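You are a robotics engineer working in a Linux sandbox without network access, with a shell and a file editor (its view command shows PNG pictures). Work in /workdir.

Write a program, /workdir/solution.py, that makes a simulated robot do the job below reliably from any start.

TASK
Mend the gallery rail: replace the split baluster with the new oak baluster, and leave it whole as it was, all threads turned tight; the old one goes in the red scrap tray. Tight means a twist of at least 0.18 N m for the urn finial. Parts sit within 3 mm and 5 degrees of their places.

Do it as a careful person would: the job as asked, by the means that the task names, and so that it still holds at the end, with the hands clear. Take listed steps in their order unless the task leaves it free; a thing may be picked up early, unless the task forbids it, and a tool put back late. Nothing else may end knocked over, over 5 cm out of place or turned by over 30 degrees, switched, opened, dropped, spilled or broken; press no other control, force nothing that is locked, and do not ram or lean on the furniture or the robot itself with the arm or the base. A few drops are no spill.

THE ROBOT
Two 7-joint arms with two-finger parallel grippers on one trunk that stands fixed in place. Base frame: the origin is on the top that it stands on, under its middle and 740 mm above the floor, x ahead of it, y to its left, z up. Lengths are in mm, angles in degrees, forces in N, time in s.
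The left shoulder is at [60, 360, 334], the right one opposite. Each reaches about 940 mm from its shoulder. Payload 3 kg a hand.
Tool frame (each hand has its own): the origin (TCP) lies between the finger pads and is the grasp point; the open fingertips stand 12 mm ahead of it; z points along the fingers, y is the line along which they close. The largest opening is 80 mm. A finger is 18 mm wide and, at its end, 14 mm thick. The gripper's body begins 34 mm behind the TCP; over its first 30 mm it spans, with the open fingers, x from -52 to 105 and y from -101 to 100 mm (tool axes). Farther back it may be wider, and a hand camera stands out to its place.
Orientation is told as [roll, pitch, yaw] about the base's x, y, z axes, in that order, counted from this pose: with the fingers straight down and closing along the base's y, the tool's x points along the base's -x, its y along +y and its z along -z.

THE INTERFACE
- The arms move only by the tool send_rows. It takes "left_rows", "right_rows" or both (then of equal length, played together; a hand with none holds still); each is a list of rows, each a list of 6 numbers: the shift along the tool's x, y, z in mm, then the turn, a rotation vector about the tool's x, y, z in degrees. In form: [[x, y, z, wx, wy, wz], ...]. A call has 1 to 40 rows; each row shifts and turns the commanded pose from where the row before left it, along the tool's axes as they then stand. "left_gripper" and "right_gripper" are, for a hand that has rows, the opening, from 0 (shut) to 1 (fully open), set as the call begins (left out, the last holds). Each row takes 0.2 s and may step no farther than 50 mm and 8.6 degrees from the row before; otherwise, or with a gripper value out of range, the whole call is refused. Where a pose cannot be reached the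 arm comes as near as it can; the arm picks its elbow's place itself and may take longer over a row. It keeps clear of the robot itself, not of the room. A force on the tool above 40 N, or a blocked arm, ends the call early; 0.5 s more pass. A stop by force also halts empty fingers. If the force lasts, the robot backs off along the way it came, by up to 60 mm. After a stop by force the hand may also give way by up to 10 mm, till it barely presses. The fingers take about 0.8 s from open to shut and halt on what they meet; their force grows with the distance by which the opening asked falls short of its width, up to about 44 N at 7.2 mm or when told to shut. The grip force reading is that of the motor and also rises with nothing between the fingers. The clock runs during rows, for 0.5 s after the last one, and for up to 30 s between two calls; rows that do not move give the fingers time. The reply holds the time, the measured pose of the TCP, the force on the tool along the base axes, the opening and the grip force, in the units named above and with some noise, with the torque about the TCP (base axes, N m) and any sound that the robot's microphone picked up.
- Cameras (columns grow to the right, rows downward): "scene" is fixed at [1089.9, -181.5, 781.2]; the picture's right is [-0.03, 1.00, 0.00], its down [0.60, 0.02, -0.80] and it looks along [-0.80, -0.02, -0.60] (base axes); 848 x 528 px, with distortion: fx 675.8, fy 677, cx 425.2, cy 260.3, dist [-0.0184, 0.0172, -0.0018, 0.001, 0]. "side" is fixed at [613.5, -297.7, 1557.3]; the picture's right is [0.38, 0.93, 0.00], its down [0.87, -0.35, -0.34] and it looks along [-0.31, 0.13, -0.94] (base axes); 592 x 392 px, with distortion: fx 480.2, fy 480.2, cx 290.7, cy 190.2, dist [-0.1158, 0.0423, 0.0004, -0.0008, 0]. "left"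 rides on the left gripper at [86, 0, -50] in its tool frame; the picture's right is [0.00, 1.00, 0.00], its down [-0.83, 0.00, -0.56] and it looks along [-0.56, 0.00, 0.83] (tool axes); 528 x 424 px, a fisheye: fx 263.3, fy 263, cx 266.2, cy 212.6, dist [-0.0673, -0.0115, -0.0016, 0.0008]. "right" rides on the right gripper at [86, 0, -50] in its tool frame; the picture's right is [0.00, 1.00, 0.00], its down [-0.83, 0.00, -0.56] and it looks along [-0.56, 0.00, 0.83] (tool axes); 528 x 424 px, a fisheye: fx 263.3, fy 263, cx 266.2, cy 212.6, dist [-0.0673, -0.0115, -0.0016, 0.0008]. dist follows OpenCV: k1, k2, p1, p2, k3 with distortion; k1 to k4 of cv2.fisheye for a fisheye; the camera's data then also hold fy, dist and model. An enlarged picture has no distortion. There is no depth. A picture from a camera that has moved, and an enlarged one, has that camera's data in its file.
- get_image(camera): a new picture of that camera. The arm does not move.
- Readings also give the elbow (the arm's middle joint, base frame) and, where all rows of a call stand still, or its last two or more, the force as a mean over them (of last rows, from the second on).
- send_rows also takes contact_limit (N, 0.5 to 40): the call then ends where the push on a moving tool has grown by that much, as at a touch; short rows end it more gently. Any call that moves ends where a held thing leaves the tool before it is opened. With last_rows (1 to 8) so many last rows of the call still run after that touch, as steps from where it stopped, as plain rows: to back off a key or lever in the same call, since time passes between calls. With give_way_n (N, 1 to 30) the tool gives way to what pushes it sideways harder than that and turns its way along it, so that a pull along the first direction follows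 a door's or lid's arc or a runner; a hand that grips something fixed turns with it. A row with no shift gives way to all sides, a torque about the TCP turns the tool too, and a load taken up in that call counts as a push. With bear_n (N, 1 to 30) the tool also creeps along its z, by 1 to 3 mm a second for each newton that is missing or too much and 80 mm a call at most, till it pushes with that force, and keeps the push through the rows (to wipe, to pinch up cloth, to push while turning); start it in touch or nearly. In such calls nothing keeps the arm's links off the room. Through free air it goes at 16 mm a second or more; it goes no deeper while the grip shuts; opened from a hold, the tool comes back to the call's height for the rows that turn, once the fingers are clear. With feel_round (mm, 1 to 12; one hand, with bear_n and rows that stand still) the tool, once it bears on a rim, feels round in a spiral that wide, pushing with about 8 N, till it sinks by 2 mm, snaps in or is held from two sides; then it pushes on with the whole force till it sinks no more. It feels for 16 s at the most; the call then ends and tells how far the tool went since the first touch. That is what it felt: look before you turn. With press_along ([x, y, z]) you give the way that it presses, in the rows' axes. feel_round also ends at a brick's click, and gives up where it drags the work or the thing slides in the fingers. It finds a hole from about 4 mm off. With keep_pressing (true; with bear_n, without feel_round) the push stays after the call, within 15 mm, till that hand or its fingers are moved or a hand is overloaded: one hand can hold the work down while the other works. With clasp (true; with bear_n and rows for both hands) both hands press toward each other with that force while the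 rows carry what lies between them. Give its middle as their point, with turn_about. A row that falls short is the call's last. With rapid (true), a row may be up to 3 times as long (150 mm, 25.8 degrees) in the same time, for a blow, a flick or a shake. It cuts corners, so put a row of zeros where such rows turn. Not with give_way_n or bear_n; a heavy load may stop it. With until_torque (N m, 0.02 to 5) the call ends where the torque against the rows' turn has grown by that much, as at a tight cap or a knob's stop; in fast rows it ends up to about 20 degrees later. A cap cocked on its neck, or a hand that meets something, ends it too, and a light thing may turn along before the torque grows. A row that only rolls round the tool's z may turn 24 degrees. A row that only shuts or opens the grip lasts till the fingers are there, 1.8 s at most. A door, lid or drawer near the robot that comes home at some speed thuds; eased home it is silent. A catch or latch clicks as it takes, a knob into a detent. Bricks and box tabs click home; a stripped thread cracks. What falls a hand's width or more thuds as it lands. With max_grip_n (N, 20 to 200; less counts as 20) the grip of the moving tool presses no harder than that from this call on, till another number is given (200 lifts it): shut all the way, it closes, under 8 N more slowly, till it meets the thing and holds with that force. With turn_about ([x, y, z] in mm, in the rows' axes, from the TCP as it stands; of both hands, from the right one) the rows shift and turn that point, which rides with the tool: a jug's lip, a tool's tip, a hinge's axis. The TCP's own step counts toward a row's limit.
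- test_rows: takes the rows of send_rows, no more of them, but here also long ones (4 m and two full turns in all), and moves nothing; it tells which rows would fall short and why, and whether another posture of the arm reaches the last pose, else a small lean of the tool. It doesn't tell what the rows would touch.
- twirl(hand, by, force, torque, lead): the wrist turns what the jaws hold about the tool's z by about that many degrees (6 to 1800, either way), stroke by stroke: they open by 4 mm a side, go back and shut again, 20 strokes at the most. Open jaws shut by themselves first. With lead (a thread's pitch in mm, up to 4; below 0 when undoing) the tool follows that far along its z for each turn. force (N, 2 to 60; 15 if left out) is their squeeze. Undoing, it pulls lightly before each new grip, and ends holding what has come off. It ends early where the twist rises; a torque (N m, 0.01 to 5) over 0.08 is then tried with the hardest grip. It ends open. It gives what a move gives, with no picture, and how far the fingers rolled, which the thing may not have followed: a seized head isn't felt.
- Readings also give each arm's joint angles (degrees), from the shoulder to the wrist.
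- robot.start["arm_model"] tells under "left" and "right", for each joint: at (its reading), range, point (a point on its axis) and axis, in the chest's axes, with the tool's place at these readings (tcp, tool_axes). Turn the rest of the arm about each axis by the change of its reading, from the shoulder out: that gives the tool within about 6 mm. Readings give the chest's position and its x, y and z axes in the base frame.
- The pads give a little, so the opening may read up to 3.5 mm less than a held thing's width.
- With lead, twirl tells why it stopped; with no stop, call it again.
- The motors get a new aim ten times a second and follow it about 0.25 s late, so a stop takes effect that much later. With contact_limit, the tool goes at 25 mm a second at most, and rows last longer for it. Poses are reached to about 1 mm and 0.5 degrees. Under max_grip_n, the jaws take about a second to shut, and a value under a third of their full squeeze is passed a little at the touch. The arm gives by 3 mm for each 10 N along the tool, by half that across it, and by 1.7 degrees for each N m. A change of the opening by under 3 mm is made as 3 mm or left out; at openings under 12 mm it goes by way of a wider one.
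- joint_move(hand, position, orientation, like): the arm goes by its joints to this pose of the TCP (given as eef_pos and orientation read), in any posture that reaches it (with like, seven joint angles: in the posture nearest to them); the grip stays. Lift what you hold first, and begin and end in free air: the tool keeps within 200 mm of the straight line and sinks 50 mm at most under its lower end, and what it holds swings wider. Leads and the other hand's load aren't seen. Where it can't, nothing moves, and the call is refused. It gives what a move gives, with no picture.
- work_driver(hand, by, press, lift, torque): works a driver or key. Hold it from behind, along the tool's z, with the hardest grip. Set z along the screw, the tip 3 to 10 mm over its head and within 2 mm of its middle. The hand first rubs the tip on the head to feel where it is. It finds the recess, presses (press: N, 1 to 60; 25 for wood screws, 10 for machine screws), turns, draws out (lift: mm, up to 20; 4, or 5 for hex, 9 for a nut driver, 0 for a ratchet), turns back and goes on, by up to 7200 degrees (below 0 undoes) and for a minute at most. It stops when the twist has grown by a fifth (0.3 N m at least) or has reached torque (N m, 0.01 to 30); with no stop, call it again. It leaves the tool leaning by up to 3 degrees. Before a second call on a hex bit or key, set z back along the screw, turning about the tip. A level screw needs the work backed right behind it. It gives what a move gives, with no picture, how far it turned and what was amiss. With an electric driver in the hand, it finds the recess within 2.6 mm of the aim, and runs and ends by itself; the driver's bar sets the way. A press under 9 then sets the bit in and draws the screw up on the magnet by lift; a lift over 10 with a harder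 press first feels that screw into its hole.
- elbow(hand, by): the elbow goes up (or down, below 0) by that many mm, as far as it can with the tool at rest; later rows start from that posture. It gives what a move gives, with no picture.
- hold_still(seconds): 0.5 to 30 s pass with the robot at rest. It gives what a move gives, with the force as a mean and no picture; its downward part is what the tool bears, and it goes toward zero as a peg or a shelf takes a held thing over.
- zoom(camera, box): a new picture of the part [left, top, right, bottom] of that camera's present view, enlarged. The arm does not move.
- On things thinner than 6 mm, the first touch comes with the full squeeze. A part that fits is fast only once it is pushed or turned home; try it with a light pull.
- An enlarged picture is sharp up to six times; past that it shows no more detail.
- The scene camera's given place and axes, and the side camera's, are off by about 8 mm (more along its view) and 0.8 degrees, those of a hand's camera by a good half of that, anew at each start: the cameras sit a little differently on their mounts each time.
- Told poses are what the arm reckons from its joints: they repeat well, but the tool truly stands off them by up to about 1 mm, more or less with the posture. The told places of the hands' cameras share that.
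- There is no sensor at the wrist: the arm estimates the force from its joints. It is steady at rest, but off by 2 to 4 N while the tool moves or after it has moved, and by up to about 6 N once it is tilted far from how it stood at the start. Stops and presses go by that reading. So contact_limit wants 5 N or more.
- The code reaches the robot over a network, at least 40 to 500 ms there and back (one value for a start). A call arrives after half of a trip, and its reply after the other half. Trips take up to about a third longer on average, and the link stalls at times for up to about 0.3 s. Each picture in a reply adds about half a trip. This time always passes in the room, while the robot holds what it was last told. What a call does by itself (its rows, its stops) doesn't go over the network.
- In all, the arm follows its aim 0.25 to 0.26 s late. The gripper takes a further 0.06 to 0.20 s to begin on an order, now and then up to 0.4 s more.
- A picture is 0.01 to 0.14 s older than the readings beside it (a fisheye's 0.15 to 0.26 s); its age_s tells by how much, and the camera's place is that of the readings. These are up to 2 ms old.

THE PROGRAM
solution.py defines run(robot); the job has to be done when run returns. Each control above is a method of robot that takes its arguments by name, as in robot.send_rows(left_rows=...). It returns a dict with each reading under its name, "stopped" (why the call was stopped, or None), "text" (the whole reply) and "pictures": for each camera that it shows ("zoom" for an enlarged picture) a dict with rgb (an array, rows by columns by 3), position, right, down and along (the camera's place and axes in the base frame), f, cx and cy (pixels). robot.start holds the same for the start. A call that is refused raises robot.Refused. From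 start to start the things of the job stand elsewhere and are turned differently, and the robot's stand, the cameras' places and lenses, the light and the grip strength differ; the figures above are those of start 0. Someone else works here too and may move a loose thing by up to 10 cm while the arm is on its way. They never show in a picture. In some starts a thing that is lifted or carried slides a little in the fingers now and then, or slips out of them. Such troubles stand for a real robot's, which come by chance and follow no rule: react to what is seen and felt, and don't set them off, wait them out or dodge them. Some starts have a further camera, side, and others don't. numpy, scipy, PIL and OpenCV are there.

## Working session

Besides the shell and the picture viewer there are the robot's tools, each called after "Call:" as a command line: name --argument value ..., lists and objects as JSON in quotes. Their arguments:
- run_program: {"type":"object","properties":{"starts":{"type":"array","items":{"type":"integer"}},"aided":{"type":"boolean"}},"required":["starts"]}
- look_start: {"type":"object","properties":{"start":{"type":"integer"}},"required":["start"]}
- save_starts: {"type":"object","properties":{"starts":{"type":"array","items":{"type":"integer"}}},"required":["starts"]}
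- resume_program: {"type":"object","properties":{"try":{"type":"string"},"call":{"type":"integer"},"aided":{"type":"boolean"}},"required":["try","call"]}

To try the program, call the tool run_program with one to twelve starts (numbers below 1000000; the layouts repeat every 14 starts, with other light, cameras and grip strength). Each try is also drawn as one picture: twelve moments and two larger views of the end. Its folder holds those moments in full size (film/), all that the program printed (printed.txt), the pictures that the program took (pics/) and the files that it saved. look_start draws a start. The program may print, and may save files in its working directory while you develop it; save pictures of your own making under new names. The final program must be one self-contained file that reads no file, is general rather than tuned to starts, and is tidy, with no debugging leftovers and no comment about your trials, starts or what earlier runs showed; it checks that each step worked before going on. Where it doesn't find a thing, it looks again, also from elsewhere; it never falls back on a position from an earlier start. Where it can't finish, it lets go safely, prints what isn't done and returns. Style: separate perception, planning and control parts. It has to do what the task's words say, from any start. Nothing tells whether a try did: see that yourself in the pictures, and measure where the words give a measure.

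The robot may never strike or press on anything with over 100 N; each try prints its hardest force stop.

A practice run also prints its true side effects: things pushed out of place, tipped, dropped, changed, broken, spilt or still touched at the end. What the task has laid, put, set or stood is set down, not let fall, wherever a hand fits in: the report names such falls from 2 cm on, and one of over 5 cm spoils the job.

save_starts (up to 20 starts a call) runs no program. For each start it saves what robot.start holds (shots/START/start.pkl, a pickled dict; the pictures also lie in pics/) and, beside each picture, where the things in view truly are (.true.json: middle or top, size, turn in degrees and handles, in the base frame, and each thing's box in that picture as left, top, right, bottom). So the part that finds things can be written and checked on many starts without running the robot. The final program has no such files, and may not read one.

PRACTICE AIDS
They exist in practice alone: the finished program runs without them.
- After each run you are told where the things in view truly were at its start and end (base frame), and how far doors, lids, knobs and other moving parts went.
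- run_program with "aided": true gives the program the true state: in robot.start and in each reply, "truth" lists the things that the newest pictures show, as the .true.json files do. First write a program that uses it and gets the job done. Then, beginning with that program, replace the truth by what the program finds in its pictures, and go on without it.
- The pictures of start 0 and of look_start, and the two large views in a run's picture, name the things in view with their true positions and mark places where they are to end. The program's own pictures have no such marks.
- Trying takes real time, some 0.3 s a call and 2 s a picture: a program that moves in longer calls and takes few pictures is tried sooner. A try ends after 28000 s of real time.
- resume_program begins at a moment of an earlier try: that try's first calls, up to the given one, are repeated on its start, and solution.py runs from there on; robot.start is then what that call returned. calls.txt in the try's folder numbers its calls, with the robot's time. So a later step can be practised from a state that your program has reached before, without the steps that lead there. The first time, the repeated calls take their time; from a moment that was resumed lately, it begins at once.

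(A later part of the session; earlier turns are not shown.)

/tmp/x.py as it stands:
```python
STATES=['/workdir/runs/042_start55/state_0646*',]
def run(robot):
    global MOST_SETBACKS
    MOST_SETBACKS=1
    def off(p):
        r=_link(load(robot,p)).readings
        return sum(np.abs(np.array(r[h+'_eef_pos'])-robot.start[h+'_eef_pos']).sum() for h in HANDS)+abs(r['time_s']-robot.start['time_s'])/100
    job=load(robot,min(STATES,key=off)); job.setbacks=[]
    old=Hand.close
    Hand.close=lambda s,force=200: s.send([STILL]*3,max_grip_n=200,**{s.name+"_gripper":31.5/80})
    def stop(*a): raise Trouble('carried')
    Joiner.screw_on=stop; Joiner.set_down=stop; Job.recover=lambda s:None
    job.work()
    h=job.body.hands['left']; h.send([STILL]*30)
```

```bash
cd /workdir; ls -la src dev; wc -l src/*; cat dev/build.sh; ls runs | tail -12
```

```text
dev:
total 320
drwxr-xr-x 4 agent agent 4096 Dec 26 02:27 .
drwxr-xr-x 8 agent agent 4096 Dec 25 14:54 ..
drwxr-xr-x 2 agent agent 4096 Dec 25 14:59 __pycache__
-rw-r--r-- 1 agent agent 3429 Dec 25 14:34 base.py
-rwxr-xr-x 1 agent agent  315 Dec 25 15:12 build.sh
-rw-r--r-- 1 agent agent 2370 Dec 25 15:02 bundle.py
-rw-r--r-- 1 agent agent 1991 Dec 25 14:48 cam.py
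-rw-r--r-- 1 agent agent 1899 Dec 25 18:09 dry.py
-rw-r--r-- 1 agent agent  817 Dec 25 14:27 e1.py
-rw-r--r-- 1 agent agent 1097 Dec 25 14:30 e2.py
-rw-r--r-- 1 agent agent 2107 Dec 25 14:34 e3.py
-rw-r--r-- 1 agent agent 2681 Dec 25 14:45 e4.py
-rw-r--r-- 1 agent agent 2100 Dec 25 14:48 e5.py
-rw-r--r-- 1 agent agent  374 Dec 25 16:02 ed.py
-rw-r--r-- 1 agent agent  283 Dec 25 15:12 fake.py
-rw-r--r-- 1 agent agent   40 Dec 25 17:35 have.json
-rw-r--r-- 1 agent agent 2413 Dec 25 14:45 kin.py
-rw-r--r-- 1 agent agent  804 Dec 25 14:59 lib.py
-rwxr-xr-x 1 agent agent  110 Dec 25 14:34 log.sh
-rw-r--r-- 1 agent agent  668 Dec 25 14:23 mont.py
-rw-r--r-- 1 agent agent  504 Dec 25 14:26 o1.py
-rw-r--r-- 1 agent agent  485 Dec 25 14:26 o2.py
-rw-r--r-- 1 agent agent  854 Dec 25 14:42 o3.py
-rw-r--r-- 1 agent agent 1550 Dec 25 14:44 o4.py
-rw-r--r-- 1 agent agent  487 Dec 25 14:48 o5.py
-rwxr-xr-x 1 agent agent  278 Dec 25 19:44 res.sh
-rwxr-xr-x 1 agent agent  474 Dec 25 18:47 sl.sh
-rw-r--r-- 1 agent agent 4809 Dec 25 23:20 st.py
-rw-r--r-- 1 agent agent  751 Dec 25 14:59 t1.py
-rw-r--r-- 1 agent agent  785 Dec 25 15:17 t10.py
-rw-r--r-- 1 agent agent 2287 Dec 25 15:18 t11.py
-rw-r--r-- 1 agent agent  671 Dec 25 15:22 t12.py
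-rw-r--r-- 1 agent agent 1175 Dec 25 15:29 t13.py
-rw-r--r-- 1 agent agent 1804 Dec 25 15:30 t14.py
-rw-r--r-- 1 agent agent  611 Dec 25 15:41 t15.py
-rw-r--r-- 1 agent agent 1109 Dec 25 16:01 t16.py
-rw-r--r-- 1 agent agent  279 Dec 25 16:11 t17.py
-rw-r--r-- 1 agent agent  861 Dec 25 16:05 t18.py
-rw-r--r-- 1 agent agent  722 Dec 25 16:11 t19.py
-rw-r--r-- 1 agent agent  526 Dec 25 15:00 t2.py
-rw-r--r-- 1 agent agent  160 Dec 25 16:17 t21.py
-rw-r--r-- 1 agent agent  707 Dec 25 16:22 t22.py
-rw-r--r-- 1 agent agent  599 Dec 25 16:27 t23.py
-rw-r--r-- 1 agent agent  811 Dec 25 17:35 t24.py
-rw-r--r-- 1 agent agent  678 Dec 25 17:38 t25.py
-rw-r--r-- 1 agent agent  468 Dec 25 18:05 t26.py
-rw-r--r-- 1 agent agent 1126 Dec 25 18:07 t27.py
-rw-r--r-- 1 agent agent  590 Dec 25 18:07 t28.py
-rw-r--r-- 1 agent agent 1050 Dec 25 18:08 t29.py
-rw-r--r-- 1 agent agent 1362 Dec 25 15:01 t3.py
-rw-r--r-- 1 agent agent 1444 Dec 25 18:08 t30.py
-rw-r--r-- 1 agent agent 1238 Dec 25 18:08 t31.py
-rw-r--r-- 1 agent agent  975 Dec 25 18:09 t32.py
-rw-r--r-- 1 agent agent  292 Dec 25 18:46 t33.py
-rw-r--r-- 1 agent agent  542 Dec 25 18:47 t34.py
-rw-r--r-- 1 agent agent 2793 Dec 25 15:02 t4.py
-rw-r--r-- 1 agent agent  895 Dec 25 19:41 t40.py
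-rw-r--r-- 1 agent agent  390 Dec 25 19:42 t41.py
-rw-r--r-- 1 agent agent  728 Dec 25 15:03 t5.py
-rw-r--r-- 1 agent agent 1377 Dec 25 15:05 t6.py
-rw-r--r-- 1 agent agent  820 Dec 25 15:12 t7.py
-rw-r--r-- 1 agent agent 1428 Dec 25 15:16 t8.py
-rw-r--r-- 1 agent agent 1192 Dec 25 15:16 t9.py
-rw-r--r-- 1 agent agent  511 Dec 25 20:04 tours.py
drwxr-xr-x 2 agent agent 4096 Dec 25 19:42 view
-rw-r--r-- 1 agent agent 5629 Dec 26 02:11 wrap.py
-rw-r--r-- 1 agent agent  311 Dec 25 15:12 x1.py
-rw-r--r-- 1 agent agent  389 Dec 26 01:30 x10.py
-rw-r--r-- 1 agent agent 1550 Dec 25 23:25 x12.py
-rw-r--r-- 1 agent agent 1125 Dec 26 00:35 x13.py
-rw-r--r-- 1 agent agent 1544 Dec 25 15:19 x2.py
-rw-r--r-- 1 agent agent 1020 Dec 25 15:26 x3.py
-rw-r--r-- 1 agent agent 1303 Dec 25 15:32 x4.py
-rw-r--r-- 1 agent agent 1604 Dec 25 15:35 x5.py
-rw-r--r-- 1 agent agent  544 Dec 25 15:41 x6.py
-rw-r--r-- 1 agent agent  796 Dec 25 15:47 x7.py
-rw-r--r-- 1 agent agent  355 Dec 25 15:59 x8.py
-rw-r--r-- 1 agent agent  112 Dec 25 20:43 x9.py

src:
total 140
drwxr-xr-x 2 agent agent  4096 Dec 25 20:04 .
drwxr-xr-x 8 agent agent  4096 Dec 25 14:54 ..
-rw-r--r-- 1 agent agent  5219 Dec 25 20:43 00_head.py
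-rw-r--r-- 1 agent agent  9764 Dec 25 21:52 10_models.py
-rw-r--r-- 1 agent agent 15943 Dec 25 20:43 20_sight.py
-rw-r--r-- 1 agent agent  6178 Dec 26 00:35 25_scene.py
-rw-r--r-- 1 agent agent 17691 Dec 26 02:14 30_arm.py
-rw-r--r-- 1 agent agent 18613 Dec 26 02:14 35_plan.py
-rw-r--r-- 1 agent agent 11694 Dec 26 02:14 40_control.py
-rw-r--r-- 1 agent agent 15990 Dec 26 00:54 45_scout.py
-rw-r--r-- 1 agent agent 11287 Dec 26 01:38 47_joiner.py
-rw-r--r-- 1 agent agent  7542 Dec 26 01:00 50_job.py
   160 src/00_head.py
   214 src/10_models.py
   304 src/20_sight.py
   122 src/25_scene.py
   328 src/30_arm.py
   333 src/35_plan.py
   260 src/40_control.py
   302 src/45_scout.py
   248 src/47_joiner.py
   169 src/50_job.py
  2440 total
#!/bin/bash
# build.sh            -> final file ; build.sh dev/x.py -> dev build with wrapper and experiment
cd /workdir
if [ -z "$1" ]; then cat src/*.py > solution.py; else cat src/*.py dev/wrap.py "$1" > solution.py; fi
python3 -c "import ast;ast.parse(open('/workdir/solution.py').read())" && wc -l solution.py
039_start49
040_start43
041_start43
042_start51
042_start52
042_start54
042_start55
042_start56
042_start57
042_start58
043_start55
044_start55
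```

```bash
cd /workdir; cat src/00_head.py src/35_plan.py
```

```text
"""Replace the split baluster of the gallery rail.

The rail is taken apart from the top (finials, top rail, sub rail), the split
baluster is laid in the scrap tray, the new one is set in its mortise, and the
parts go back in the order of the assembly card.

Sections: geometry, part models, perception, planning, control, the job.
Lengths are in mm, angles in degrees, poses are 4 x 4 matrices.
"""
import re
from collections import deque, namedtuple
from contextlib import suppress
from copy import copy
from functools import cached_property
from itertools import product

import cv2
import numpy as np
from scipy import ndimage
from scipy.optimize import least_squares
from scipy.spatial.transform import Rotation

HANDS = ("left", "right")


class Trouble(Exception):
    """A step did not work as planned."""


class NoWay(Trouble):
    """The arm cannot or will not get to a place."""


# =============================================================================
# Geometry
# =============================================================================

X, Y, Z = np.eye(3)
FINGERS_DOWN = np.diag([-1.0, 1.0, -1.0])
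CORNERS = np.array(list(product((-1, 1), repeat=3)))


def pose(position=(0, 0, 0), axes=np.eye(3)):
    T = np.eye(4)
    T[:3, :3], T[:3, 3] = axes, position
    return T


def rotation(vector):
    return Rotation.from_rotvec(vector, degrees=True).as_matrix()


def rotation_vector(R):
    return Rotation.from_matrix(R).as_rotvec(degrees=True)


def turn(axis, angle):
    return pose(axes=rotation(axis * angle))


def flat_pose(x, y, z=0.0, yaw=0.0):
    return pose((x, y, z), rotation(Z * yaw))


def shifted(T, offset):
    return pose(T[:3, 3] + offset, T[:3, :3])


def inverse(T):
    return pose(-T[:3, :3].T @ T[:3, 3], T[:3, :3].T)


def apply(T, points):
    return np.asarray(points, float) @ T[:3, :3].T + T[:3, 3]


def twist(six):
    """The pose given by a shift and a rotation vector."""
    return pose(six[:3], rotation(six[3:]))


def untwist(T):
    return np.r_[T[:3, 3], rotation_vector(T[:3, :3])]


def rigid(T):
    """The same pose, rid of the rounding errors that products pile up."""
    return twist(untwist(T))


def heading(vector):
    return np.degrees(np.arctan2(vector[1], vector[0]))


def angle_between(a, b):
    return np.degrees(np.arctan2(np.linalg.norm(np.cross(a, b)), np.dot(a, b)))


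def unit(v):
    return v / np.maximum(np.linalg.norm(v, axis=-1, keepdims=True), 1e-9)


def tool_down(position, yaw):
    return pose(position, rotation(Z * yaw) @ FINGERS_DOWN)


def interpolate(A, B, step, swing):
    """Poses on the straight way from A (left out) to B."""
    move, spin = B[:3, 3] - A[:3, 3], rotation_vector(A[:3, :3].T @ B[:3, :3])
    count = int(np.ceil(max(np.linalg.norm(move) / step, np.linalg.norm(spin) / swing, 1e-6)))
    return [pose(A[:3, 3] + move * s, A[:3, :3] @ rotation(spin * s))
            for s in np.arange(1, count + 1) / count]


class Boxes:
    """A set of oriented boxes."""

    def __init__(self, centre=(), axes=(), half=()):
        self.centre = np.reshape(centre, (-1, 3))
        self.axes = np.reshape(axes, (-1, 3, 3))
        self.half = np.reshape(half, (-1, 3))

    @classmethod
    def spanning(cls, *spans):
        """Boxes along the axes, each given as (x0, x1, y0, y1, z0, z1)."""
        spans = np.reshape(spans, (-1, 3, 2))
        return cls(spans.mean(2), [np.eye(3)] * len(spans), np.ptp(spans, axis=2) / 2)

    def __add__(self, other):
        return Boxes(np.r_[self.centre, other.centre], np.r_[self.axes, other.axes],
                     np.r_[self.half, other.half])

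    def at(self, T):
        return Boxes(apply(T, self.centre), T[:3, :3] @ self.axes, self.half)

    def distance(self, points):
        """Signed distance of points (..., 3) from each box (..., boxes)."""
        local = (points[..., None, None, :] - self.centre[:, None]) @ self.axes
        out = np.abs(local[..., 0, :]) - self.half
        return np.linalg.norm(np.maximum(out, 0), axis=-1) + np.minimum(out.max(-1), 0)

    def gap(self, poses, other):
        """Lower bound of the distance to other boxes, with these carried to each of the poses."""
        if not len(self.half) or not len(other.half):
            return np.full(len(poses), np.inf)
        axes = poses[:, None, :3, :3] @ self.axes
        centre = self.centre @ poses[:, :3, :3].transpose(0, 2, 1) + poses[:, None, :3, 3]
        offset = (other.centre - centre[:, :, None])[..., None, :]
        overlap = np.abs(axes.transpose(0, 1, 3, 2)[:, :, None] @ other.axes)
        along_own = (np.abs(offset @ axes[:, :, None])[..., 0, :] - self.half[:, None]
                     - (overlap @ other.half[..., None])[..., 0])
        along_other = (np.abs(offset @ other.axes)[..., 0, :] - other.half
                       - (self.half[:, None, None] @ overlap)[..., 0, :])
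        return np.maximum(along_own.max(-1), along_other.max(-1)).min((1, 2))

    def lowest(self, poses):
        """Height of the lowest corner at each of the poses."""
        up = poses[:, 2, :3]
        reach = (np.abs(np.einsum("ni,bij->nbj", up, self.axes)) * self.half).sum(-1)
        return (up @ self.centre.T + poses[:, 2, 3:] - reach).min(1)


# =============================================================================
# Planning: views, grasps and places to park
# =============================================================================

APPROACH = 45.0         # the last straight stretch to a grasp
CARRY_HEIGHT = 80.0     # above all that lies loose
FINIAL_GRIP, FINIAL_TIP = 30.0, 26.0   # its height under and over the grasp
FINGER_ROOM = 42.0
HAND_ROOM = {"top rail": 120, "sub rail": 120, "baluster": 160, "tray": 160}   # from the middle, for a tall neighbour
LEAST_STROKE, LONGEST_STROKE = 24, 150


def viewing_pose(target, bearing, distance, lean=0.0):
    """A tool pose whose camera looks down at the target along a bearing, leaning further from the vertical by lean."""
    T = tool_down((0, 0, 0), bearing) @ turn(Y, -lean)
    sight = rotation(Y * -25) @ Z
    return shifted(T, target - apply(T, CAMERA_ON_TOOL[:3, 3] + sight * distance))


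def backed(T, distance):
    return T @ pose(-Z * distance)


def raised(T, height):
    return shifted(T, Z * height)


def all_round(T, step):
    return [turn(Z, angle) @ T for angle in range(0, 360, step)]


def leaning_grasp(height, lean, short=0.0, camera_to_foot=True):
    """On an upright part's axis at that height, the fingers leaning from it and stopping short of it."""
    return backed(pose(Z * height, rotation(Y * -lean)) @ turn(X, 180) @ turn(Z, 180 * camera_to_foot), short)


# grasps: tool poses in the part's axes, for taking it off the frame and putting it on;
# spare_grasps: further ones, for moving it about on the table; symmetry: the turn about its z that leaves it the same;
# width: what the fingers hold; play: how much wider they open; look: where the tool stands to see it, from the grasp;
# pins: its points that have to meet the frame; entry: how high over its seat they meet it
Handling = namedtuple("Handling", "grasps spare_grasps symmetry width play look pins entry")
RAIL_GRASPS = all_round(tool_down(Z * 15.5, 0) @ turn(Y, 12), 180)
RAIL_LOOK, RAIL_PINS = pose((70, 0, -150)), [X * x for x in STUDS]
SPARE_RAIL_GRASPS = [T for lean in (-20, 25, 40) for T in all_round(tool_down(Z * 16, 0) @ turn(Y, lean), 180)]
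END_TO_END = [leaning_grasp(28, 90, 4) @ turn(Z, side) @ turn(Y, lean) for side in (-90, 90) for lean in (0, 25, 45)]
HANDLING = {
    "finial": Handling(all_round(tool_down(Z * FINIAL_GRIP, 0), 30),
                       [T for lean, side in ((36, True), (62, False)) for T in all_round(leaning_grasp(30, lean, 7, side), 45)]
                       + [leaning_grasp(30, lean, 7, side) for lean, side in (
                           (65, True), (90, True), (90, False), (115, False), (135, False))] + END_TO_END,
                       30, 34, 22, pose(-Z * 70), [Z * 0], STUD_TOP - FINIAL_SEAT),
    "top rail": Handling(RAIL_GRASPS, SPARE_RAIL_GRASPS,
                         180, 51, 23, RAIL_LOOK, RAIL_PINS, STUD_TOP - TOP_RAIL_SEAT),
    "sub rail": Handling(RAIL_GRASPS + all_round(tool_down(Z * 14, 0), 180),
                         SPARE_RAIL_GRASPS + all_round(tool_down(Z * 16.5, 0), 180),
                         180, 40, 24, RAIL_LOOK, RAIL_PINS, STUD_TOP - POST_TOP),
    "baluster": Handling([T for lean in (55, 48) for T in all_round(leaning_grasp(123, lean, 8), 90)],
                         [T for height in (123, 20, 54) for lean, side in ((55, True), (90, True), (90, False), (125, False))
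                          for T in all_round(leaning_grasp(height, lean, 7, side), 90)],
                         90, 22, 9, pose(-Z * 90), [Z * 0], BASE_TOP - BALUSTER_SEAT),
}


def handling(part):
    return HANDLING[part.kind.name]


def awkward_grasps(part):
    """A close-set family of grasps, for a part that has fallen where there is little room."""
    if is_rail(part):
        return [T for x, height, lean in product((0, -40, 40), (15, 18), range(-45, 46, 15))
                for T in all_round(tool_down((x, 0, height), 0) @ turn(Y, lean), 180)]
    leans = list(product(range(30, 151, 15), (True, False)))
    if part.kind is BALUSTER_KIND:
        return [T for (height, step), (lean, side), short in product(((20, 90), (123, 90), (54, 30), (68, 30)), leans, (6, 10))
                for T in all_round(leaning_grasp(height, lean, short, side), step)]
    return ([T for (lean, side), short in product(leans, (4, 9)) for T in all_round(leaning_grasp(30, lean, short, side), 15)]
            + [leaning_grasp(28, 90, 4) @ turn(Z, side) @ turn(Y, lean) for side in (-90, 90) for lean in range(-60, 61, 15)])


def sliding_poses(part, way):
    """Tool poses for sliding a lying part one way: a pinch round a finial, else the shut tips behind its end."""
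    for lean, camera_to_foot in product((0, 20, 35, 50), (True, False)):
        for T in all_round(leaning_grasp(0, lean, 0, camera_to_foot), 15):
            if part.kind is FINIAL_KIND:
                yield backed(shifted(T, part.middle), 8)
            else:
                behind = part.middle * [1, 1, 0] - unit(way) * (part.kind.boxes.half.max() + 20)
                yield backed(shifted(T, behind + Z * (3 + 9 * np.sin(np.radians(lean)))), 12)


def width_held(part, grasp):
    end_to_end = abs(grasp[2, 1]) > 0.7
    return 2 * part.kind.boxes.half[0, 2] if end_to_end else handling(part).width


def opening_for(part, grasp):
    return width_held(part, grasp) + handling(part).play


def is_rail(part):
    return part.kind is TOP_RAIL_KIND or part.kind is SUB_RAIL_KIND


def turns_of(part, T, least_step=0):
    """The poses that look the same as T."""
    return [T @ spin for spin in all_round(pose(), max(handling(part).symmetry, least_step))]


def level_with(part, T):
    """The middle of a part at pose T, with z up and x the way that it is longest."""
    boxes = part.kind.boxes
    longest = T[:3, np.argmax(boxes.half.max(0))]
    return flat_pose(*apply(T, boxes.centre.mean(0)), heading(longest))


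def misplacement(part, A, B):
    """How far a part's corners lie apart between two of its poses."""
    corners = part.kind.boxes.centre[0] + part.kind.boxes.half[0] * CORNERS
    return np.linalg.norm(apply(A, corners) - apply(B, corners), axis=1).max()


def way_in(part, T):
    """From where the part is looked at to its grasp T."""
    return [T @ handling(part).look, backed(T, APPROACH), T]


def way_out(part, T, on_frame):
    """From the grasp T into free air."""
    if not on_frame:
        return [raised(T, CARRY_HEIGHT)]
    if part.kind is BALUSTER_KIND:
        return [raised(T, 26), shifted(T, Z * 62 - unit(T[:3, 2] * [1, 1, 0]) * 70)]
    return [raised(T, handling(part).entry + 30)]


def parking_gap(part, other):
    """Room to leave between two parts on the table, so that the fingers get at either."""
    return 60 if any(thing.kind is BALUSTER_KIND for thing in (part, other)) else FINGER_ROOM


Goal = namedtuple("Goal", "places merit")   # the places of a goal differ only in how the part is turned
Access = namedtuple("Access", "place postures score rolls")
Transfer = namedtuple("Transfer", "arm grasp pick drop")
Slide = namedtuple("Slide", "arm grasp opening pick way")


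class Dispatcher:
    """Chooses the arm, the grasp and the goal for moving a part."""

    def __init__(self, planner):
        self.planner, self.scene = planner, planner.scene

    def seat(self, part):
        """A rail goes back the way round that it was, if it can."""
        return [Goal([Place(T, self.scene.frame)], -5.0 * (is_rail(part) and T[0, 0] < 0))
                for T in turns_of(part, part.seat)]

    def scrap_places(self):
        return [Goal([Place(T, self.scene.tray) for T in turns_of(self.scene.split, spot @ resting.pose)], merit)
                for y, yaw, merit in ((0, 0, 0), (15, 0, -0.5), (-15, 0, -0.5), (0, 18, -1), (0, -18, -1))
                for spot in [flat_pose(0, y, TRAY_FLOOR, yaw)] for resting in BALUSTER_KIND.restings]

    def free_room(self, part):
        """For each grid cell, how far it lies inside the room where a part may be left."""
        scene = self.scene
        room = np.minimum(room_inside(scene.table.bare) - 12, scene.table.inside - 22)
        for other in scene.standing([part]):
            if other.base is not scene.frame:
                room = np.minimum(room, scene.footprint([other]) - parking_gap(part, other))
                if part.kind is FINIAL_KIND:
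                    room = np.minimum(room, np.linalg.norm(GRID - other.middle, axis=-1) - HAND_ROOM.get(other.kind.name, 0))
        return room

    def parking(self, part, spacing=55):
        """Places where a part can wait. The best for the sub rail is on the top rail."""
        scene, room = self.scene, self.free_room(part)
        goals = []
        for rank, (size, restings) in enumerate(resting_sizes(part.kind).items()):
            goals += [Goal([Place(T) for resting in restings for T in turns_of(part, spot @ resting, 60)], merit - 10 * rank)
                      for spot, merit in self.spots(room, *size[:2], part.middle, spacing)]
        return goals + [Goal(scene.stacked(part), 8)] * bool(scene.stacked(part))

    def spots(self, room, length, width, origin, spacing, count=30):
        """Different flat poses at which a rectangle has room, each with its merit, the best first."""
        centres = GRID[::2, ::2][room[::2, ::2] > width / 2]
        yaws = np.arange(0, 180, 5 if length > width else 180)
        points = np.array(list(product(np.linspace(-length, length, 13) / 2, (-width / 2, 0, width / 2), [0])))
        spare = np.transpose([on_grid(room, centres[:, None] + apply(turn(Z, yaw), points)).min(1) for yaw in yaws])
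        merit = (np.minimum(spare, 50) / 50 + np.minimum(self.scene.table.depth(centres), 200)[:, None] / 200
                 + (np.minimum(centres[:, 0], 200) / 200 - np.linalg.norm((centres - origin)[:, :2], axis=1) / 400)[:, None])
        merit[spare < 0] = -np.inf
        found = []
        while len(found) < count and np.isfinite(merit).any():
            i, j = np.unravel_index(np.argmax(merit), merit.shape)
            found.append((flat_pose(*centres[i], yaws[j]), merit[i, j]))
            alike = np.abs((yaws - yaws[j] + 90) % 180 - 90) < 20
            merit[np.ix_(np.linalg.norm(centres - centres[i], axis=1) < spacing, alike)] = -np.inf
        return found

    def parking_with_room_left(self, part):
        """The same, but for a finial first the places that keep room for the rails."""
        scene, roomy = self.scene, []
        if part.kind is FINIAL_KIND and scene.top_rail.base is scene.frame:
            with suppress(Trouble):
                stand_in = Part(scene.top_rail.name, TOP_RAIL_KIND)
                stand_in.put(self.transfer(scene.top_rail, self.parking(scene.top_rail)).drop.place.pose)
                scene.parts.append(stand_in)
                roomy = self.parking(part)
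                scene.parts.pop()
        return [Goal(places, merit + 5) for places, merit in roomy] + self.parking(part)

    def stopovers(self, part, goals):
        """Sets of parking places for a part that cannot go to its goal at once.

        First those from where it can, then those from where it gets to these, then all others.
        """
        elsewhere = [goal for goal in self.parking(part) + self.parking(part, 220)
                     if min(misplacement(part, place.pose, part.pose) for place in goal.places) > 30]
        last = self.leading_to(goals, part, handling(part).grasps, elsewhere)
        yield last
        yield self.leading_to(last, part, handling(part).grasps + handling(part).spare_grasps,
                              [goal for goal in elsewhere if abs(goal.places[0].pose[2, 2] - part.pose[2, 2]) < 0.7])
        yield [Goal(places, merit + self.planner.random.uniform(0, 3)) for places, merit in elsewhere]

    def leading_to(self, goals, part, grasps, candidates, enough=16):
        """The candidate places from which one of these grasps brings a part to one of the goals."""
        onward = [(arm, grasp) for arm, grasp in product(self.planner.arms.values(), grasps)
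                  if self.drops(arm, part, grasp, goals, None, 1)]
        found = []
        for places, merit in sorted(candidates, key=lambda goal: -goal.merit):
            usable = [place for place in places if any(self.access(arm, part, place, grasp) for arm, grasp in onward)]
            found += [Goal(usable, merit)] * bool(usable)
            if len(found) == enough:
                break
        return found

    def access(self, arm, part, place, grasp, near=None, spare=0.0):
        """How the arm gets to a part at a place and away with it, or None.

        A parking place has to leave some room to spare, and a thread room to roll.
        """
        T, on_frame = place.pose @ grasp, place.base is self.scene.frame
        skip, opening = [part] + self.scene.lying_on(part), opening_for(part, grasp)
        parking, lying = place.base is None and place is not part, place.base is None and place is part
        path, load = way_in(part, T) + way_out(part, T, on_frame), part.kind.boxes.at(inverse(grasp))
        if place.base is self.scene.tray and self.planner.hand_gap(path[:1], load, skip)[0] < 10:
            return None
        reaches = self.planner.reaches(arm, path, opening, skip, 2.5, near, load, 2, spare + 10 * parking, 20 * lying)
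        found = [Access(place, postures, score, (0, 0)) for postures, score in reaches]
        if found and on_frame and part.kind is FINIAL_KIND:
            found = found[::len(found) // 12 + 1]
            ranges = self.planner.roll_ranges(arm, [access.postures[2] for access in found], opening, skip)
            found = [access._replace(score=access.score + 1.5 * np.log(min(np.ptp(rolls), LONGEST_STROKE) / 60), rolls=rolls)
                     for access, rolls in zip(found, ranges) if np.ptp(rolls) >= LEAST_STROKE and rolls[1] >= LEAST_STROKE / 2]
        return max(found, key=lambda access: access.score, default=None)

    def picks(self, part, grasps, spare=0.0):
        """Arms and grasps that get at a part where it is, the best first."""
        found = [(arm, grasp, self.access(arm, part, part, grasp, spare=spare))
                 for arm, grasp in product(self.planner.arms.values(), grasps)]
        return sorted((pick for pick in found if pick[2]), key=lambda pick: -pick[2].score)

    def drops(self, arm, part, grasp, goals, near, enough=5):
        """Ways to bring a part that is held by this grasp to one of the goals, the best first.

        A rail is awkward to swing round, so that counts against a place.
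        """
        found = []
        for places, merit in sorted(goals, key=lambda goal: -goal.merit):
            ways = []
            for access in filter(None, (self.access(arm, part, place, grasp, near) for place in places)):
                swing = is_rail(part) * angle_between(access.place.pose[:3, 0], part.pose[:3, 0])
                ways.append(access._replace(score=access.score + merit - swing / 60))
            found += sorted(ways, key=lambda access: -access.score)[:1]
            if len(found) == enough:
                break
        return sorted(found, key=lambda access: -access.score)

    def transfer(self, part, goals):
        """The best way to take a part up and to bring it to one of the goals."""
        if self.scene.frame in [part.base] + [goal.places[0].base for goal in goals]:
            choices = [(handling(part).grasps, 0)]
        else:
            plain = handling(part).grasps + handling(part).spare_grasps
            choices = [(plain, 0), (plain + awkward_grasps(part), -8)]
        for grasps, spare in choices:
            options = []
            for arm, grasp, pick in self.picks(part, grasps, spare):
                if sum(option.arm is arm for option in options) < (4 if part.kind is FINIAL_KIND else 40):
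                    options += [Transfer(arm, grasp, pick, drop)
                                for drop in self.drops(arm, part, grasp, goals, pick.postures[-1])]
            options.sort(key=lambda option: -option.pick.score - option.drop.score)
            for attempts, option in product((400, 2000), options[:8]):
                with suppress(NoWay):
                    self.planner.route(option.arm, option.pick.postures[-1], option.drop.postures[-1],
                                       width_held(part, option.grasp), part.kind.boxes.at(inverse(option.grasp)),
                                       [part] + self.scene.lying_on(part), True, attempts)
                    return option
        raise Trouble(f"no way to move the {part.name}")

    def ways_into_the_open(self, part):
        """Free shifts of a part along the table that give it more room, each with its merit, the best first."""
        boxes, room, found = part.kind.boxes, self.free_room(part), []
        corners, level = apply(part.pose, boxes.centre[-1] + boxes.half[-1] * CORNERS), level_with(part, part.pose)
        for bearing, length in product(range(0, 360, 15 if part.kind is FINIAL_KIND else 180), range(40, 300, 50)):
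            way = level[:3, :3] @ rotation(Z * bearing) @ X * length
            gaps = boxes.gap(np.array([shifted(part.pose, step) for step in np.linspace(0, way, 20)]), self.scene.obstacles([part]))
            before, after = on_grid(room, corners).mean(), on_grid(room, corners + way).mean()
            if gaps.min() > min(gaps[0], 3) - 4 and after > before + 8 and self.scene.table.depth(corners + way).min() > 40:
                found.append((way, min(after, 30) / 20 - length / 200))
        return sorted(found, key=lambda option: -option[1])

    def slide(self, part):
        """A good way to slide a part out from where it cannot be picked up."""
        pinched, found = part.kind is FINIAL_KIND, []
        opening = 66 * pinched

        def reach(arm, path, skip):
            return self.planner.reaches(arm, path, opening, skip, 1.5, spare=-8)[:1]

        for way, merit in self.ways_into_the_open(part)[:20]:
            for arm, T in product(self.planner.arms.values(), sliding_poses(part, way)):
                path = way_in(part, T) + [shifted(T, way), backed(shifted(T, way), APPROACH)]
                found += [Slide(arm, inverse(part.pose) @ T, opening, Access(part, postures, score + merit, None), way)
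                          for postures, score in reach(arm, path, [part]) if pinched or reach(arm, path[:3], [])]
            if len(found) > 10:
                break
        if not found:
            raise Trouble(f"no way to get at the {part.name}")
        return max(found, key=lambda slide: slide.pick.score + self.planner.random.uniform())
```

```bash
cd /workdir; cat src/47_joiner.py src/50_job.py
```

```text
# =============================================================================
# Control: handling the parts
# =============================================================================

SQUARED_BY_PADS = np.array([1, 0, 1, 0, 1, 0])
PAST_A_HELD_RAIL = (150, -150, 125, -125)   # how far aside the camera sees past it
MOST_TURNS = 10
SNUG, TIGHT = 0.3, 0.22   # N m
NUDGES = [flat_pose(x, y, 0, yaw) for x, y, yaw in (
    (0, 0, 0), (1.3, 0, 0), (-1.3, 0, 0), (0, 1.2, 0), (0, -1.2, 0), (0, 0, 0.4), (0, 0, -0.4), (2.5, 0, 0), (-2.5, 0, 0))]


class Joiner:
    """Takes parts up, sets them down, fits them and turns their threads."""

    def __init__(self, body, scout):
        self.body, self.scout, self.scene = body, scout, body.scene

    def look_at(self, hand, part, access):
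        """Goes to where an access begins and measures the part there."""
        self.body.rest(self.body.other(hand))
        self.body.travel(hand, access.postures[0])
        self.remeasure(hand, part)

    def remeasure(self, hand, part):
        """Measures a part, which has to be about where it was."""
        before = part.pose
        self.scout.measure(hand, part)
        if misplacement(part, before, part.pose) > 12:
            raise Trouble(f"the {part.name} has been moved")

    def approach(self, hand, part, grasp, access):
        """Brings the open fingers round a part."""
        hand.open(opening_for(part, grasp))
        self.look_at(hand, part, access)
        _, near, T = way_in(part, part.pose @ grasp)
        hand.line(near, trim=0.6)
        self.scout.confirm(hand, part)
        hand.way_back = [near]
        hand.glide(T)
        hand.settle([X * 20, -X * 20], 0.4)

    def seize(self, hand, part, grasp):
        offset, base = part.offset, part.base
        miss = untwist(inverse(hand.pose) @ part.pose @ grasp)
        hand.close()
        part.put(twist(miss * SQUARED_BY_PADS) @ inverse(grasp), hand)
        if not hand.grips(part):
            part.put(offset, base)
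            raise Trouble(f"the fingers did not get the {part.name}")

    def take(self, hand, part, grasp, access):
        on_frame = part.base is self.scene.frame
        self.approach(hand, part, grasp, access)
        out, part.tight = way_out(part, hand.aim, on_frame), False
        if on_frame and part.kind is FINIAL_KIND:
            self.unscrew(hand, part, grasp, access)
        else:
            self.seize(hand, part, grasp)
        part.astray = False
        hand.way_back = out
        hand.back_out()
        self.scout.measure_held(hand, part)

    def bring(self, hand, part, access):
        """Carries a held part to its place, and leaves it there."""
        scene, place = self.scene, access.place
        if place.base is scene.tray:
            self.look_at(hand, scene.tray, access)
        elif place.base is scene.top_rail:
            over = hand.arm.tool_at(access.postures[0])[0]
            if self.body.visit(hand, [raised(over @ pose(Y * aside), up) for up, aside in product((0, 50), PAST_A_HELD_RAIL)]):
                self.remeasure(hand, scene.top_rail)
        self.body.travel(hand, access.postures[-1])
        if place.base is not scene.frame:
            self.set_down(hand, part, place)
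        elif part.kind is FINIAL_KIND:
            self.screw_on(hand, part, access)
        else:
            self.fit_in(hand, part, place)
        self.leave(hand, part)

    def leave(self, hand, part):
        hand.open(opening_for(part, inverse(part.pose) @ hand.aim))
        clear = hand.way_back[-1] if part.tight else backed(hand.aim, APPROACH)
        hand.way_back = [backed(clear, FINIAL_TIP if part.kind is FINIAL_KIND else 0)]
        hand.back_out()
        if part.tight:
            self.scout.measure(hand, self.scene.frame)
        self.scout.confirm(hand, part)

    def set_down(self, hand, part, place):
        self.scout.measure_held(hand, part)
        T = place.pose @ inverse(part.offset)
        hand.line(raised(T, 45), trim=0.6)
        hand.way_back = way_out(part, T, False)
        hand.glide(raised(T, 8))
        if not hand.lower(raised(T, -4)) or abs(hand.pose[2, 3] - T[2, 3]) > 4:
            raise Trouble(f"the {part.name} did not come to rest where it should")
        part.put(place.pose)

    def slide(self, hand, part, slide):
        """Slides a part along the table. It has to be looked for afterwards."""
        hand.open(slide.opening)
        self.look_at(hand, part, slide.pick)
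        _, near, T = way_in(part, part.pose @ slide.grasp)
        hand.line(near, trim=0.6)
        hand.way_back = [near]
        hand.glide(T)
        hand.close(20)
        part.put(shifted(part.pose, slide.way))
        part.lose()
        hand.line(shifted(T, slide.way), step=5, contact_limit=15)
        hand.open(slide.opening)
        hand.way_back = [backed(hand.aim, APPROACH)]
        hand.back_out()

    def let_go(self, hand):
        """Lowers a held part straight down onto whatever is there, and leaves it."""
        part, start = self.body.held(hand), hand.aim
        hand.line(raised(start, -self.body.load(hand).lowest(start[None])[0] - 4), step=4, contact_limit=7)
        hand.open(hand.opening)
        part.lose()
        hand.way_back = [backed(hand.aim, APPROACH)]

    def fit_in(self, hand, part, place):
        """Lowers a baluster into its mortise, or a rail over the studs. After a miss it aims a little aside."""
        pins, entry = handling(part).pins, handling(part).entry
        for nudge in NUDGES:
            self.scout.measure_held(hand, part)
            if part.kind is BALUSTER_KIND:
                self.scout.measure(hand, self.scene.frame)
            seat = place.pose @ nudge
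            T = seat @ inverse(part.offset)
            for above in way_out(part, T, True)[::-1]:
                hand.line(above, trim=0.6)
            hand.way_back = way_out(part, T, True)
            hand.glide(raised(T, entry + 5))
            hand.settle(apply(part.offset, pins))
            if self.sinks(hand, part, seat, T, entry - 8) and self.sinks(hand, part, seat, T, 0):
                return part.put(place.offset, self.scene.frame)
            hand.back_out()
        raise Trouble(f"the {part.name} does not go into its place")

    def sinks(self, hand, part, seat, T, height):
        """Lowers a held part to a height over its seat; tells whether it got there squarely."""
        hand.lower(raised(T, height or -4.5))
        self.scout.measure_held(hand, part)
        pins = handling(part).pins
        return np.abs(apply(part.pose, pins) - apply(raised(seat, height), pins)).max() < 3

    def stroke(self, hand, access, ahead=0.0):
        """The rolls from the planned grasp at which a forward stroke at a finial begins and ends."""
        low, high = (hand.room_to_roll(roll, ahead) for roll in access.rolls)
        length = min(high - low, LONGEST_STROKE)
        if length < LEAST_STROKE / 2:
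            raise Trouble("there is no room to turn the finial")
        first = np.clip(-length / 2, low, high - length)
        return first, first + length

    def unscrew(self, hand, part, grasp, access):
        """From open fingers round a finial to holding it just over its stud. While it turns, it counts as lost."""
        first, last = self.stroke(hand, access)
        roll, travel = 0.0, max(part.offset[2, 3] - FINIAL_SEAT - 1, 0)
        part.lose()
        hand.open(handling(part).width + 14)
        for needed in THREAD_LENGTH + THREAD_PITCH * np.array([0.6, 2.5, 5]):
            while travel < needed:
                risen = hand.aim[2, 3] - FINIAL_SEAT - FINIAL_GRIP
                hand.roll(last - roll, hand.opening, min(travel, THREAD_LENGTH) - risen)
                hand.roll(first - last, 0)
                roll, travel = first, travel + THREAD_PITCH * (last - first) / 360
            hand.roll(-roll, hand.opening)
            roll, T = 0.0, hand.aim
            hand.settle([Z * 0], 0.5)
            hand.close()
            part.put(inverse(grasp), hand)
            hand.way_back = [raised(T, 30)]
            if not hand.line(raised(T, 11), step=3, contact_limit=12) and self.scout.stays_down(hand, part):
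                return
            part.lose()
            hand.line(T, step=3)
        raise Trouble("the finial does not come off")

    def screw_on(self, hand, part, access):
        self.scout.measure_held(hand, part)
        if angle_between(part.offset[:3, 2], -Z) > 3 or np.hypot(*part.offset[:2, 3]) > 2.5:
            raise Trouble("the finial sits askew in the fingers")
        self.scout.measure(hand, self.scene.frame)
        foot, entry = self.scout.stud_foot(hand, part), handling(part).entry
        first, last = self.stroke(hand, access, hand.aim[2, 3] - foot[2] - FINIAL_GRIP - entry / 2)
        on_axis = tool_down(foot + Z * FINIAL_GRIP, heading(-hand.aim[:3, 0]))
        T = pose(foot, on_axis[:3, :3]) @ pose(-part.offset[:3, 3])
        hand.way_back = way_out(part, T, True)
        hand.line(raised(T, entry + 6), trim=0.6)
        hand.settle([part.offset[:3, 3]])
        if not hand.lower(raised(T, entry - 5)):
            raise Trouble("the finial did not meet its stud")
        hand.roll(np.clip(last, 0, 40))
        part.lose()
        hand.roll(first - np.clip(last, 0, 40), handling(part).width + 14)
        self.tighten(hand, part, raised(on_axis, THREAD_LENGTH) @ turn(Z, first), last - first)

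    def retighten(self, hand, part, grasp, access):
        self.approach(hand, part, grasp, access)
        first, last = self.stroke(hand, access)
        hand.roll(first)
        part.lose()
        self.tighten(hand, part, hand.aim, last - first)
        self.leave(hand, part)

    def tighten(self, hand, part, start, length):
        """Turns a finial down its thread, by strokes that each begin at the pose start, till it proves tight."""
        depth, idle = start[2, 3] - FINIAL_SEAT - FINIAL_GRIP, []
        for turned_so_far in np.arange(length, MOST_TURNS * 360, length):
            snug = hand.twirl(length, SNUG)
            idle.append(hand.twist_felt())
            if snug:
                start = pose((*hand.pose[:2, 3], start[2, 3]), start[:3, :3])
            again = raised(start, -min(THREAD_PITCH * turned_so_far / 360, depth))
            hand.roll_to(again)
            idle.append(hand.twist_felt())
            if snug:
                part.tight = self.bears_twist(hand, np.mean(idle), min(length, 24))
                if part.tight:
                    return part.put(part.seat, self.scene.frame)
                hand.open(hand.opening)
                hand.roll_to(again)
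        part.astray = True
        raise Trouble("the finial does not come tight")

    def bears_twist(self, hand, idle, most_roll):
        """Turns on in small steps, with a grip that slips before the thread can strip; tells whether it stays tight.

        idle: what the twist reads with open fingers
        """
        hand.close(30)
        felt = []
        for _ in range(int(most_roll / 2)):
            hand.roll(2)
            felt.append(hand.twist_felt())
            hand.send([STILL])
            felt.append(hand.twist_felt())
            if len(felt) >= 12 and np.mean(felt[-8:]) - idle > TIGHT:
                return True
        return False


# =============================================================================
# The job
# =============================================================================

MOST_SETBACKS, MOST_IN_A_ROW = 25, 7


class Job:
    """Does whatever step the state of the scene calls for, till none is left."""

    def __init__(self, robot):
        hands = Link(robot).hands
        self.scene = Scene([hand.arm.foot for hand in hands.values()])
        self.body = Body(hands, self.scene)
        self.dispatcher = Dispatcher(self.body.planner)
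        self.scout = Scout(self.body)
        self.joiner = Joiner(self.body, self.scout)
        self.inspected = False
        self.setbacks = []

    def due_steps(self):
        """The steps that can come next, each as its name and a function that does it, the first choice first."""
        scene, body, dispatcher, split = self.scene, self.body, self.dispatcher, self.scene.split
        if split is None:
            return [("find the parts", lambda: self.scout.explore(body.hands[HANDS[len(self.setbacks) % 2]]))]
        for hand in body.hands.values():
            if body.held(hand):
                return [(f"put the {body.held(hand).name} aside", lambda: self.put_aside(hand))]
        for part in scene.parts:
            if part.lost:
                return [(f"find the {part.name}", lambda: self.scout.search(part))]
        missing = sorted((part for part in scene.loose() if part.seat is not None and part is not split),
                         key=lambda part: part.seat[2, 3])
        wrong = [part for part in scene.seated() if part.astray or part is split]
        lowest = min((part.seat[2, 3] for part in wrong + missing), default=np.inf)
        in_the_way = wrong + [part for part in scene.seated() if part.seat[2, 3] > lowest]
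        top = max(in_the_way, key=lambda part: part.seat[2, 3], default=None)
        slack = [part for part in scene.finials if part.base is scene.frame and not part.tight]
        scrap = [(f"scrap the {split.name}", lambda: self.move(split, dispatcher.scrap_places()))] * (not scene.in_tray(split))
        if top is split:
            return scrap
        if top:
            return [(f"take off the {top.name}", lambda: self.move(top, dispatcher.parking_with_room_left(top)))]
        if slack:
            return scrap + [("tighten the finial", lambda: self.retighten(slack[0]))]
        if missing:
            return scrap + [(f"fit the {missing[0].name}", lambda: self.move(missing[0], dispatcher.seat(missing[0])))]
        return scrap or [("check the result", self.inspect)] * (not self.inspected)

    def next_step(self):
        """The step to take now, or None when all is done. One that keeps failing lets another go first."""
        return min(self.due_steps(), key=lambda step: self.setbacks.count(step[0]) // 2, default=None)

    def ready(self, arm):
        """The hand of an arm, its camera calibrated."""
        hand = self.body.hands[arm.name]
        if not hand.calibrated:
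            self.scout.calibrate(hand)
        return hand

    def move(self, part, goals):
        """Brings a part to one of the goals or, where that cannot be done in one go, to a better place on the table."""
        self.inspected = False
        try:
            transfer = self.dispatcher.transfer(part, goals)
        except Trouble:
            self.shift(part, goals)
            raise Trouble(f"the {part.name} needed a stopover")
        self.carry_out(part, transfer)

    def shift(self, part, goals):
        """Carries a part to a better place on the table or, where it cannot be picked up, slides it into the open."""
        for stopovers in filter(None, self.dispatcher.stopovers(part, goals)):
            try:
                transfer = self.dispatcher.transfer(part, stopovers)
            except Trouble:
                continue
            return self.carry_out(part, transfer)
        if part.base:
            raise Trouble(f"no way to move the {part.name}")
        slide = self.dispatcher.slide(part)
        self.joiner.slide(self.ready(slide.arm), part, slide)

    def carry_out(self, part, transfer):
        arm, grasp, pick, drop = transfer
        hand = self.ready(arm)
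        if drop.place.base is self.scene.frame and is_rail(part):
            self.joiner.look_at(hand, self.scene.frame, drop)
        self.joiner.take(hand, part, grasp, pick)
        self.joiner.bring(hand, part, drop)

    def put_aside(self, hand):
        """Parks the part that a hand holds or, where there is no room for it, puts it back in its seat."""
        part, dispatcher = self.body.held(hand), self.dispatcher
        for goals in (dispatcher.parking(part), dispatcher.seat(part)):
            for drop in dispatcher.drops(hand.arm, part, inverse(part.offset), goals, hand.arm.q):
                with suppress(NoWay):
                    return self.joiner.bring(hand, part, drop)
        raise Trouble(f"no place for the {part.name}")

    def retighten(self, part):
        for arm, grasp, pick in self.dispatcher.picks(part, handling(part).grasps):
            return self.joiner.retighten(self.ready(arm), part, grasp, pick)
        raise Trouble("no way to get at the finial")

    def inspect(self):
        self.scout.inspect()
        self.inspected = True

    def recover(self):
        """Brings both hands into free air after a step has gone wrong."""
        for hand in self.body.hands.values():
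            part = self.body.held(hand)
            if part and not hand.grips(part):
                part.lose()
            with suppress(Trouble):
                if not self.body.held(hand):
                    hand.open(hand.opening)
                hand.back_out()
            hand.way_back = []

    def work(self):
        streak = 0
        while len(self.setbacks) < MOST_SETBACKS and streak < MOST_IN_A_ROW:
            step = self.next_step()
            if step is None:
                return
            try:
                print(f"Step: {step[0]}")
                step[1]()
                streak = 0
            except Trouble as trouble:
                print(f"Setback: {trouble}")
                self.setbacks.append(step[0])
                streak += 1
                self.recover()

    def open_points(self):
        """All that is not done."""
        scene = self.scene
        if scene.split is None:
            return ["not all parts found"]
        points = [f"{part.name} not in its place" for part in scene.parts
                  if part.seat is not None and part is not scene.split and (part.base is not scene.frame or part.astray)]
        points += ["finial not tight" for part in scene.finials if not part.tight]
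        points += ["split baluster not in the tray"] * (not scene.in_tray(scene.split))
        return points or ["result not checked"] * (not self.inspected)

    def finish(self):
        """Leaves the hands empty and clear, and tells how the job stands."""
        for hand in self.body.hands.values():
            for attempt in (self.put_aside, self.joiner.let_go):
                if self.body.held(hand):
                    with suppress(Trouble):
                        attempt(hand)
                    self.recover()
        for hand in self.body.hands.values():
            with suppress(Trouble):
                self.body.rest(hand)
        points = self.open_points()
        print(f"Not done: {'; '.join(points)}." if points else "The gallery rail is mended.")


def run(robot):
    job = Job(robot)
    job.work()
    job.finish()
```

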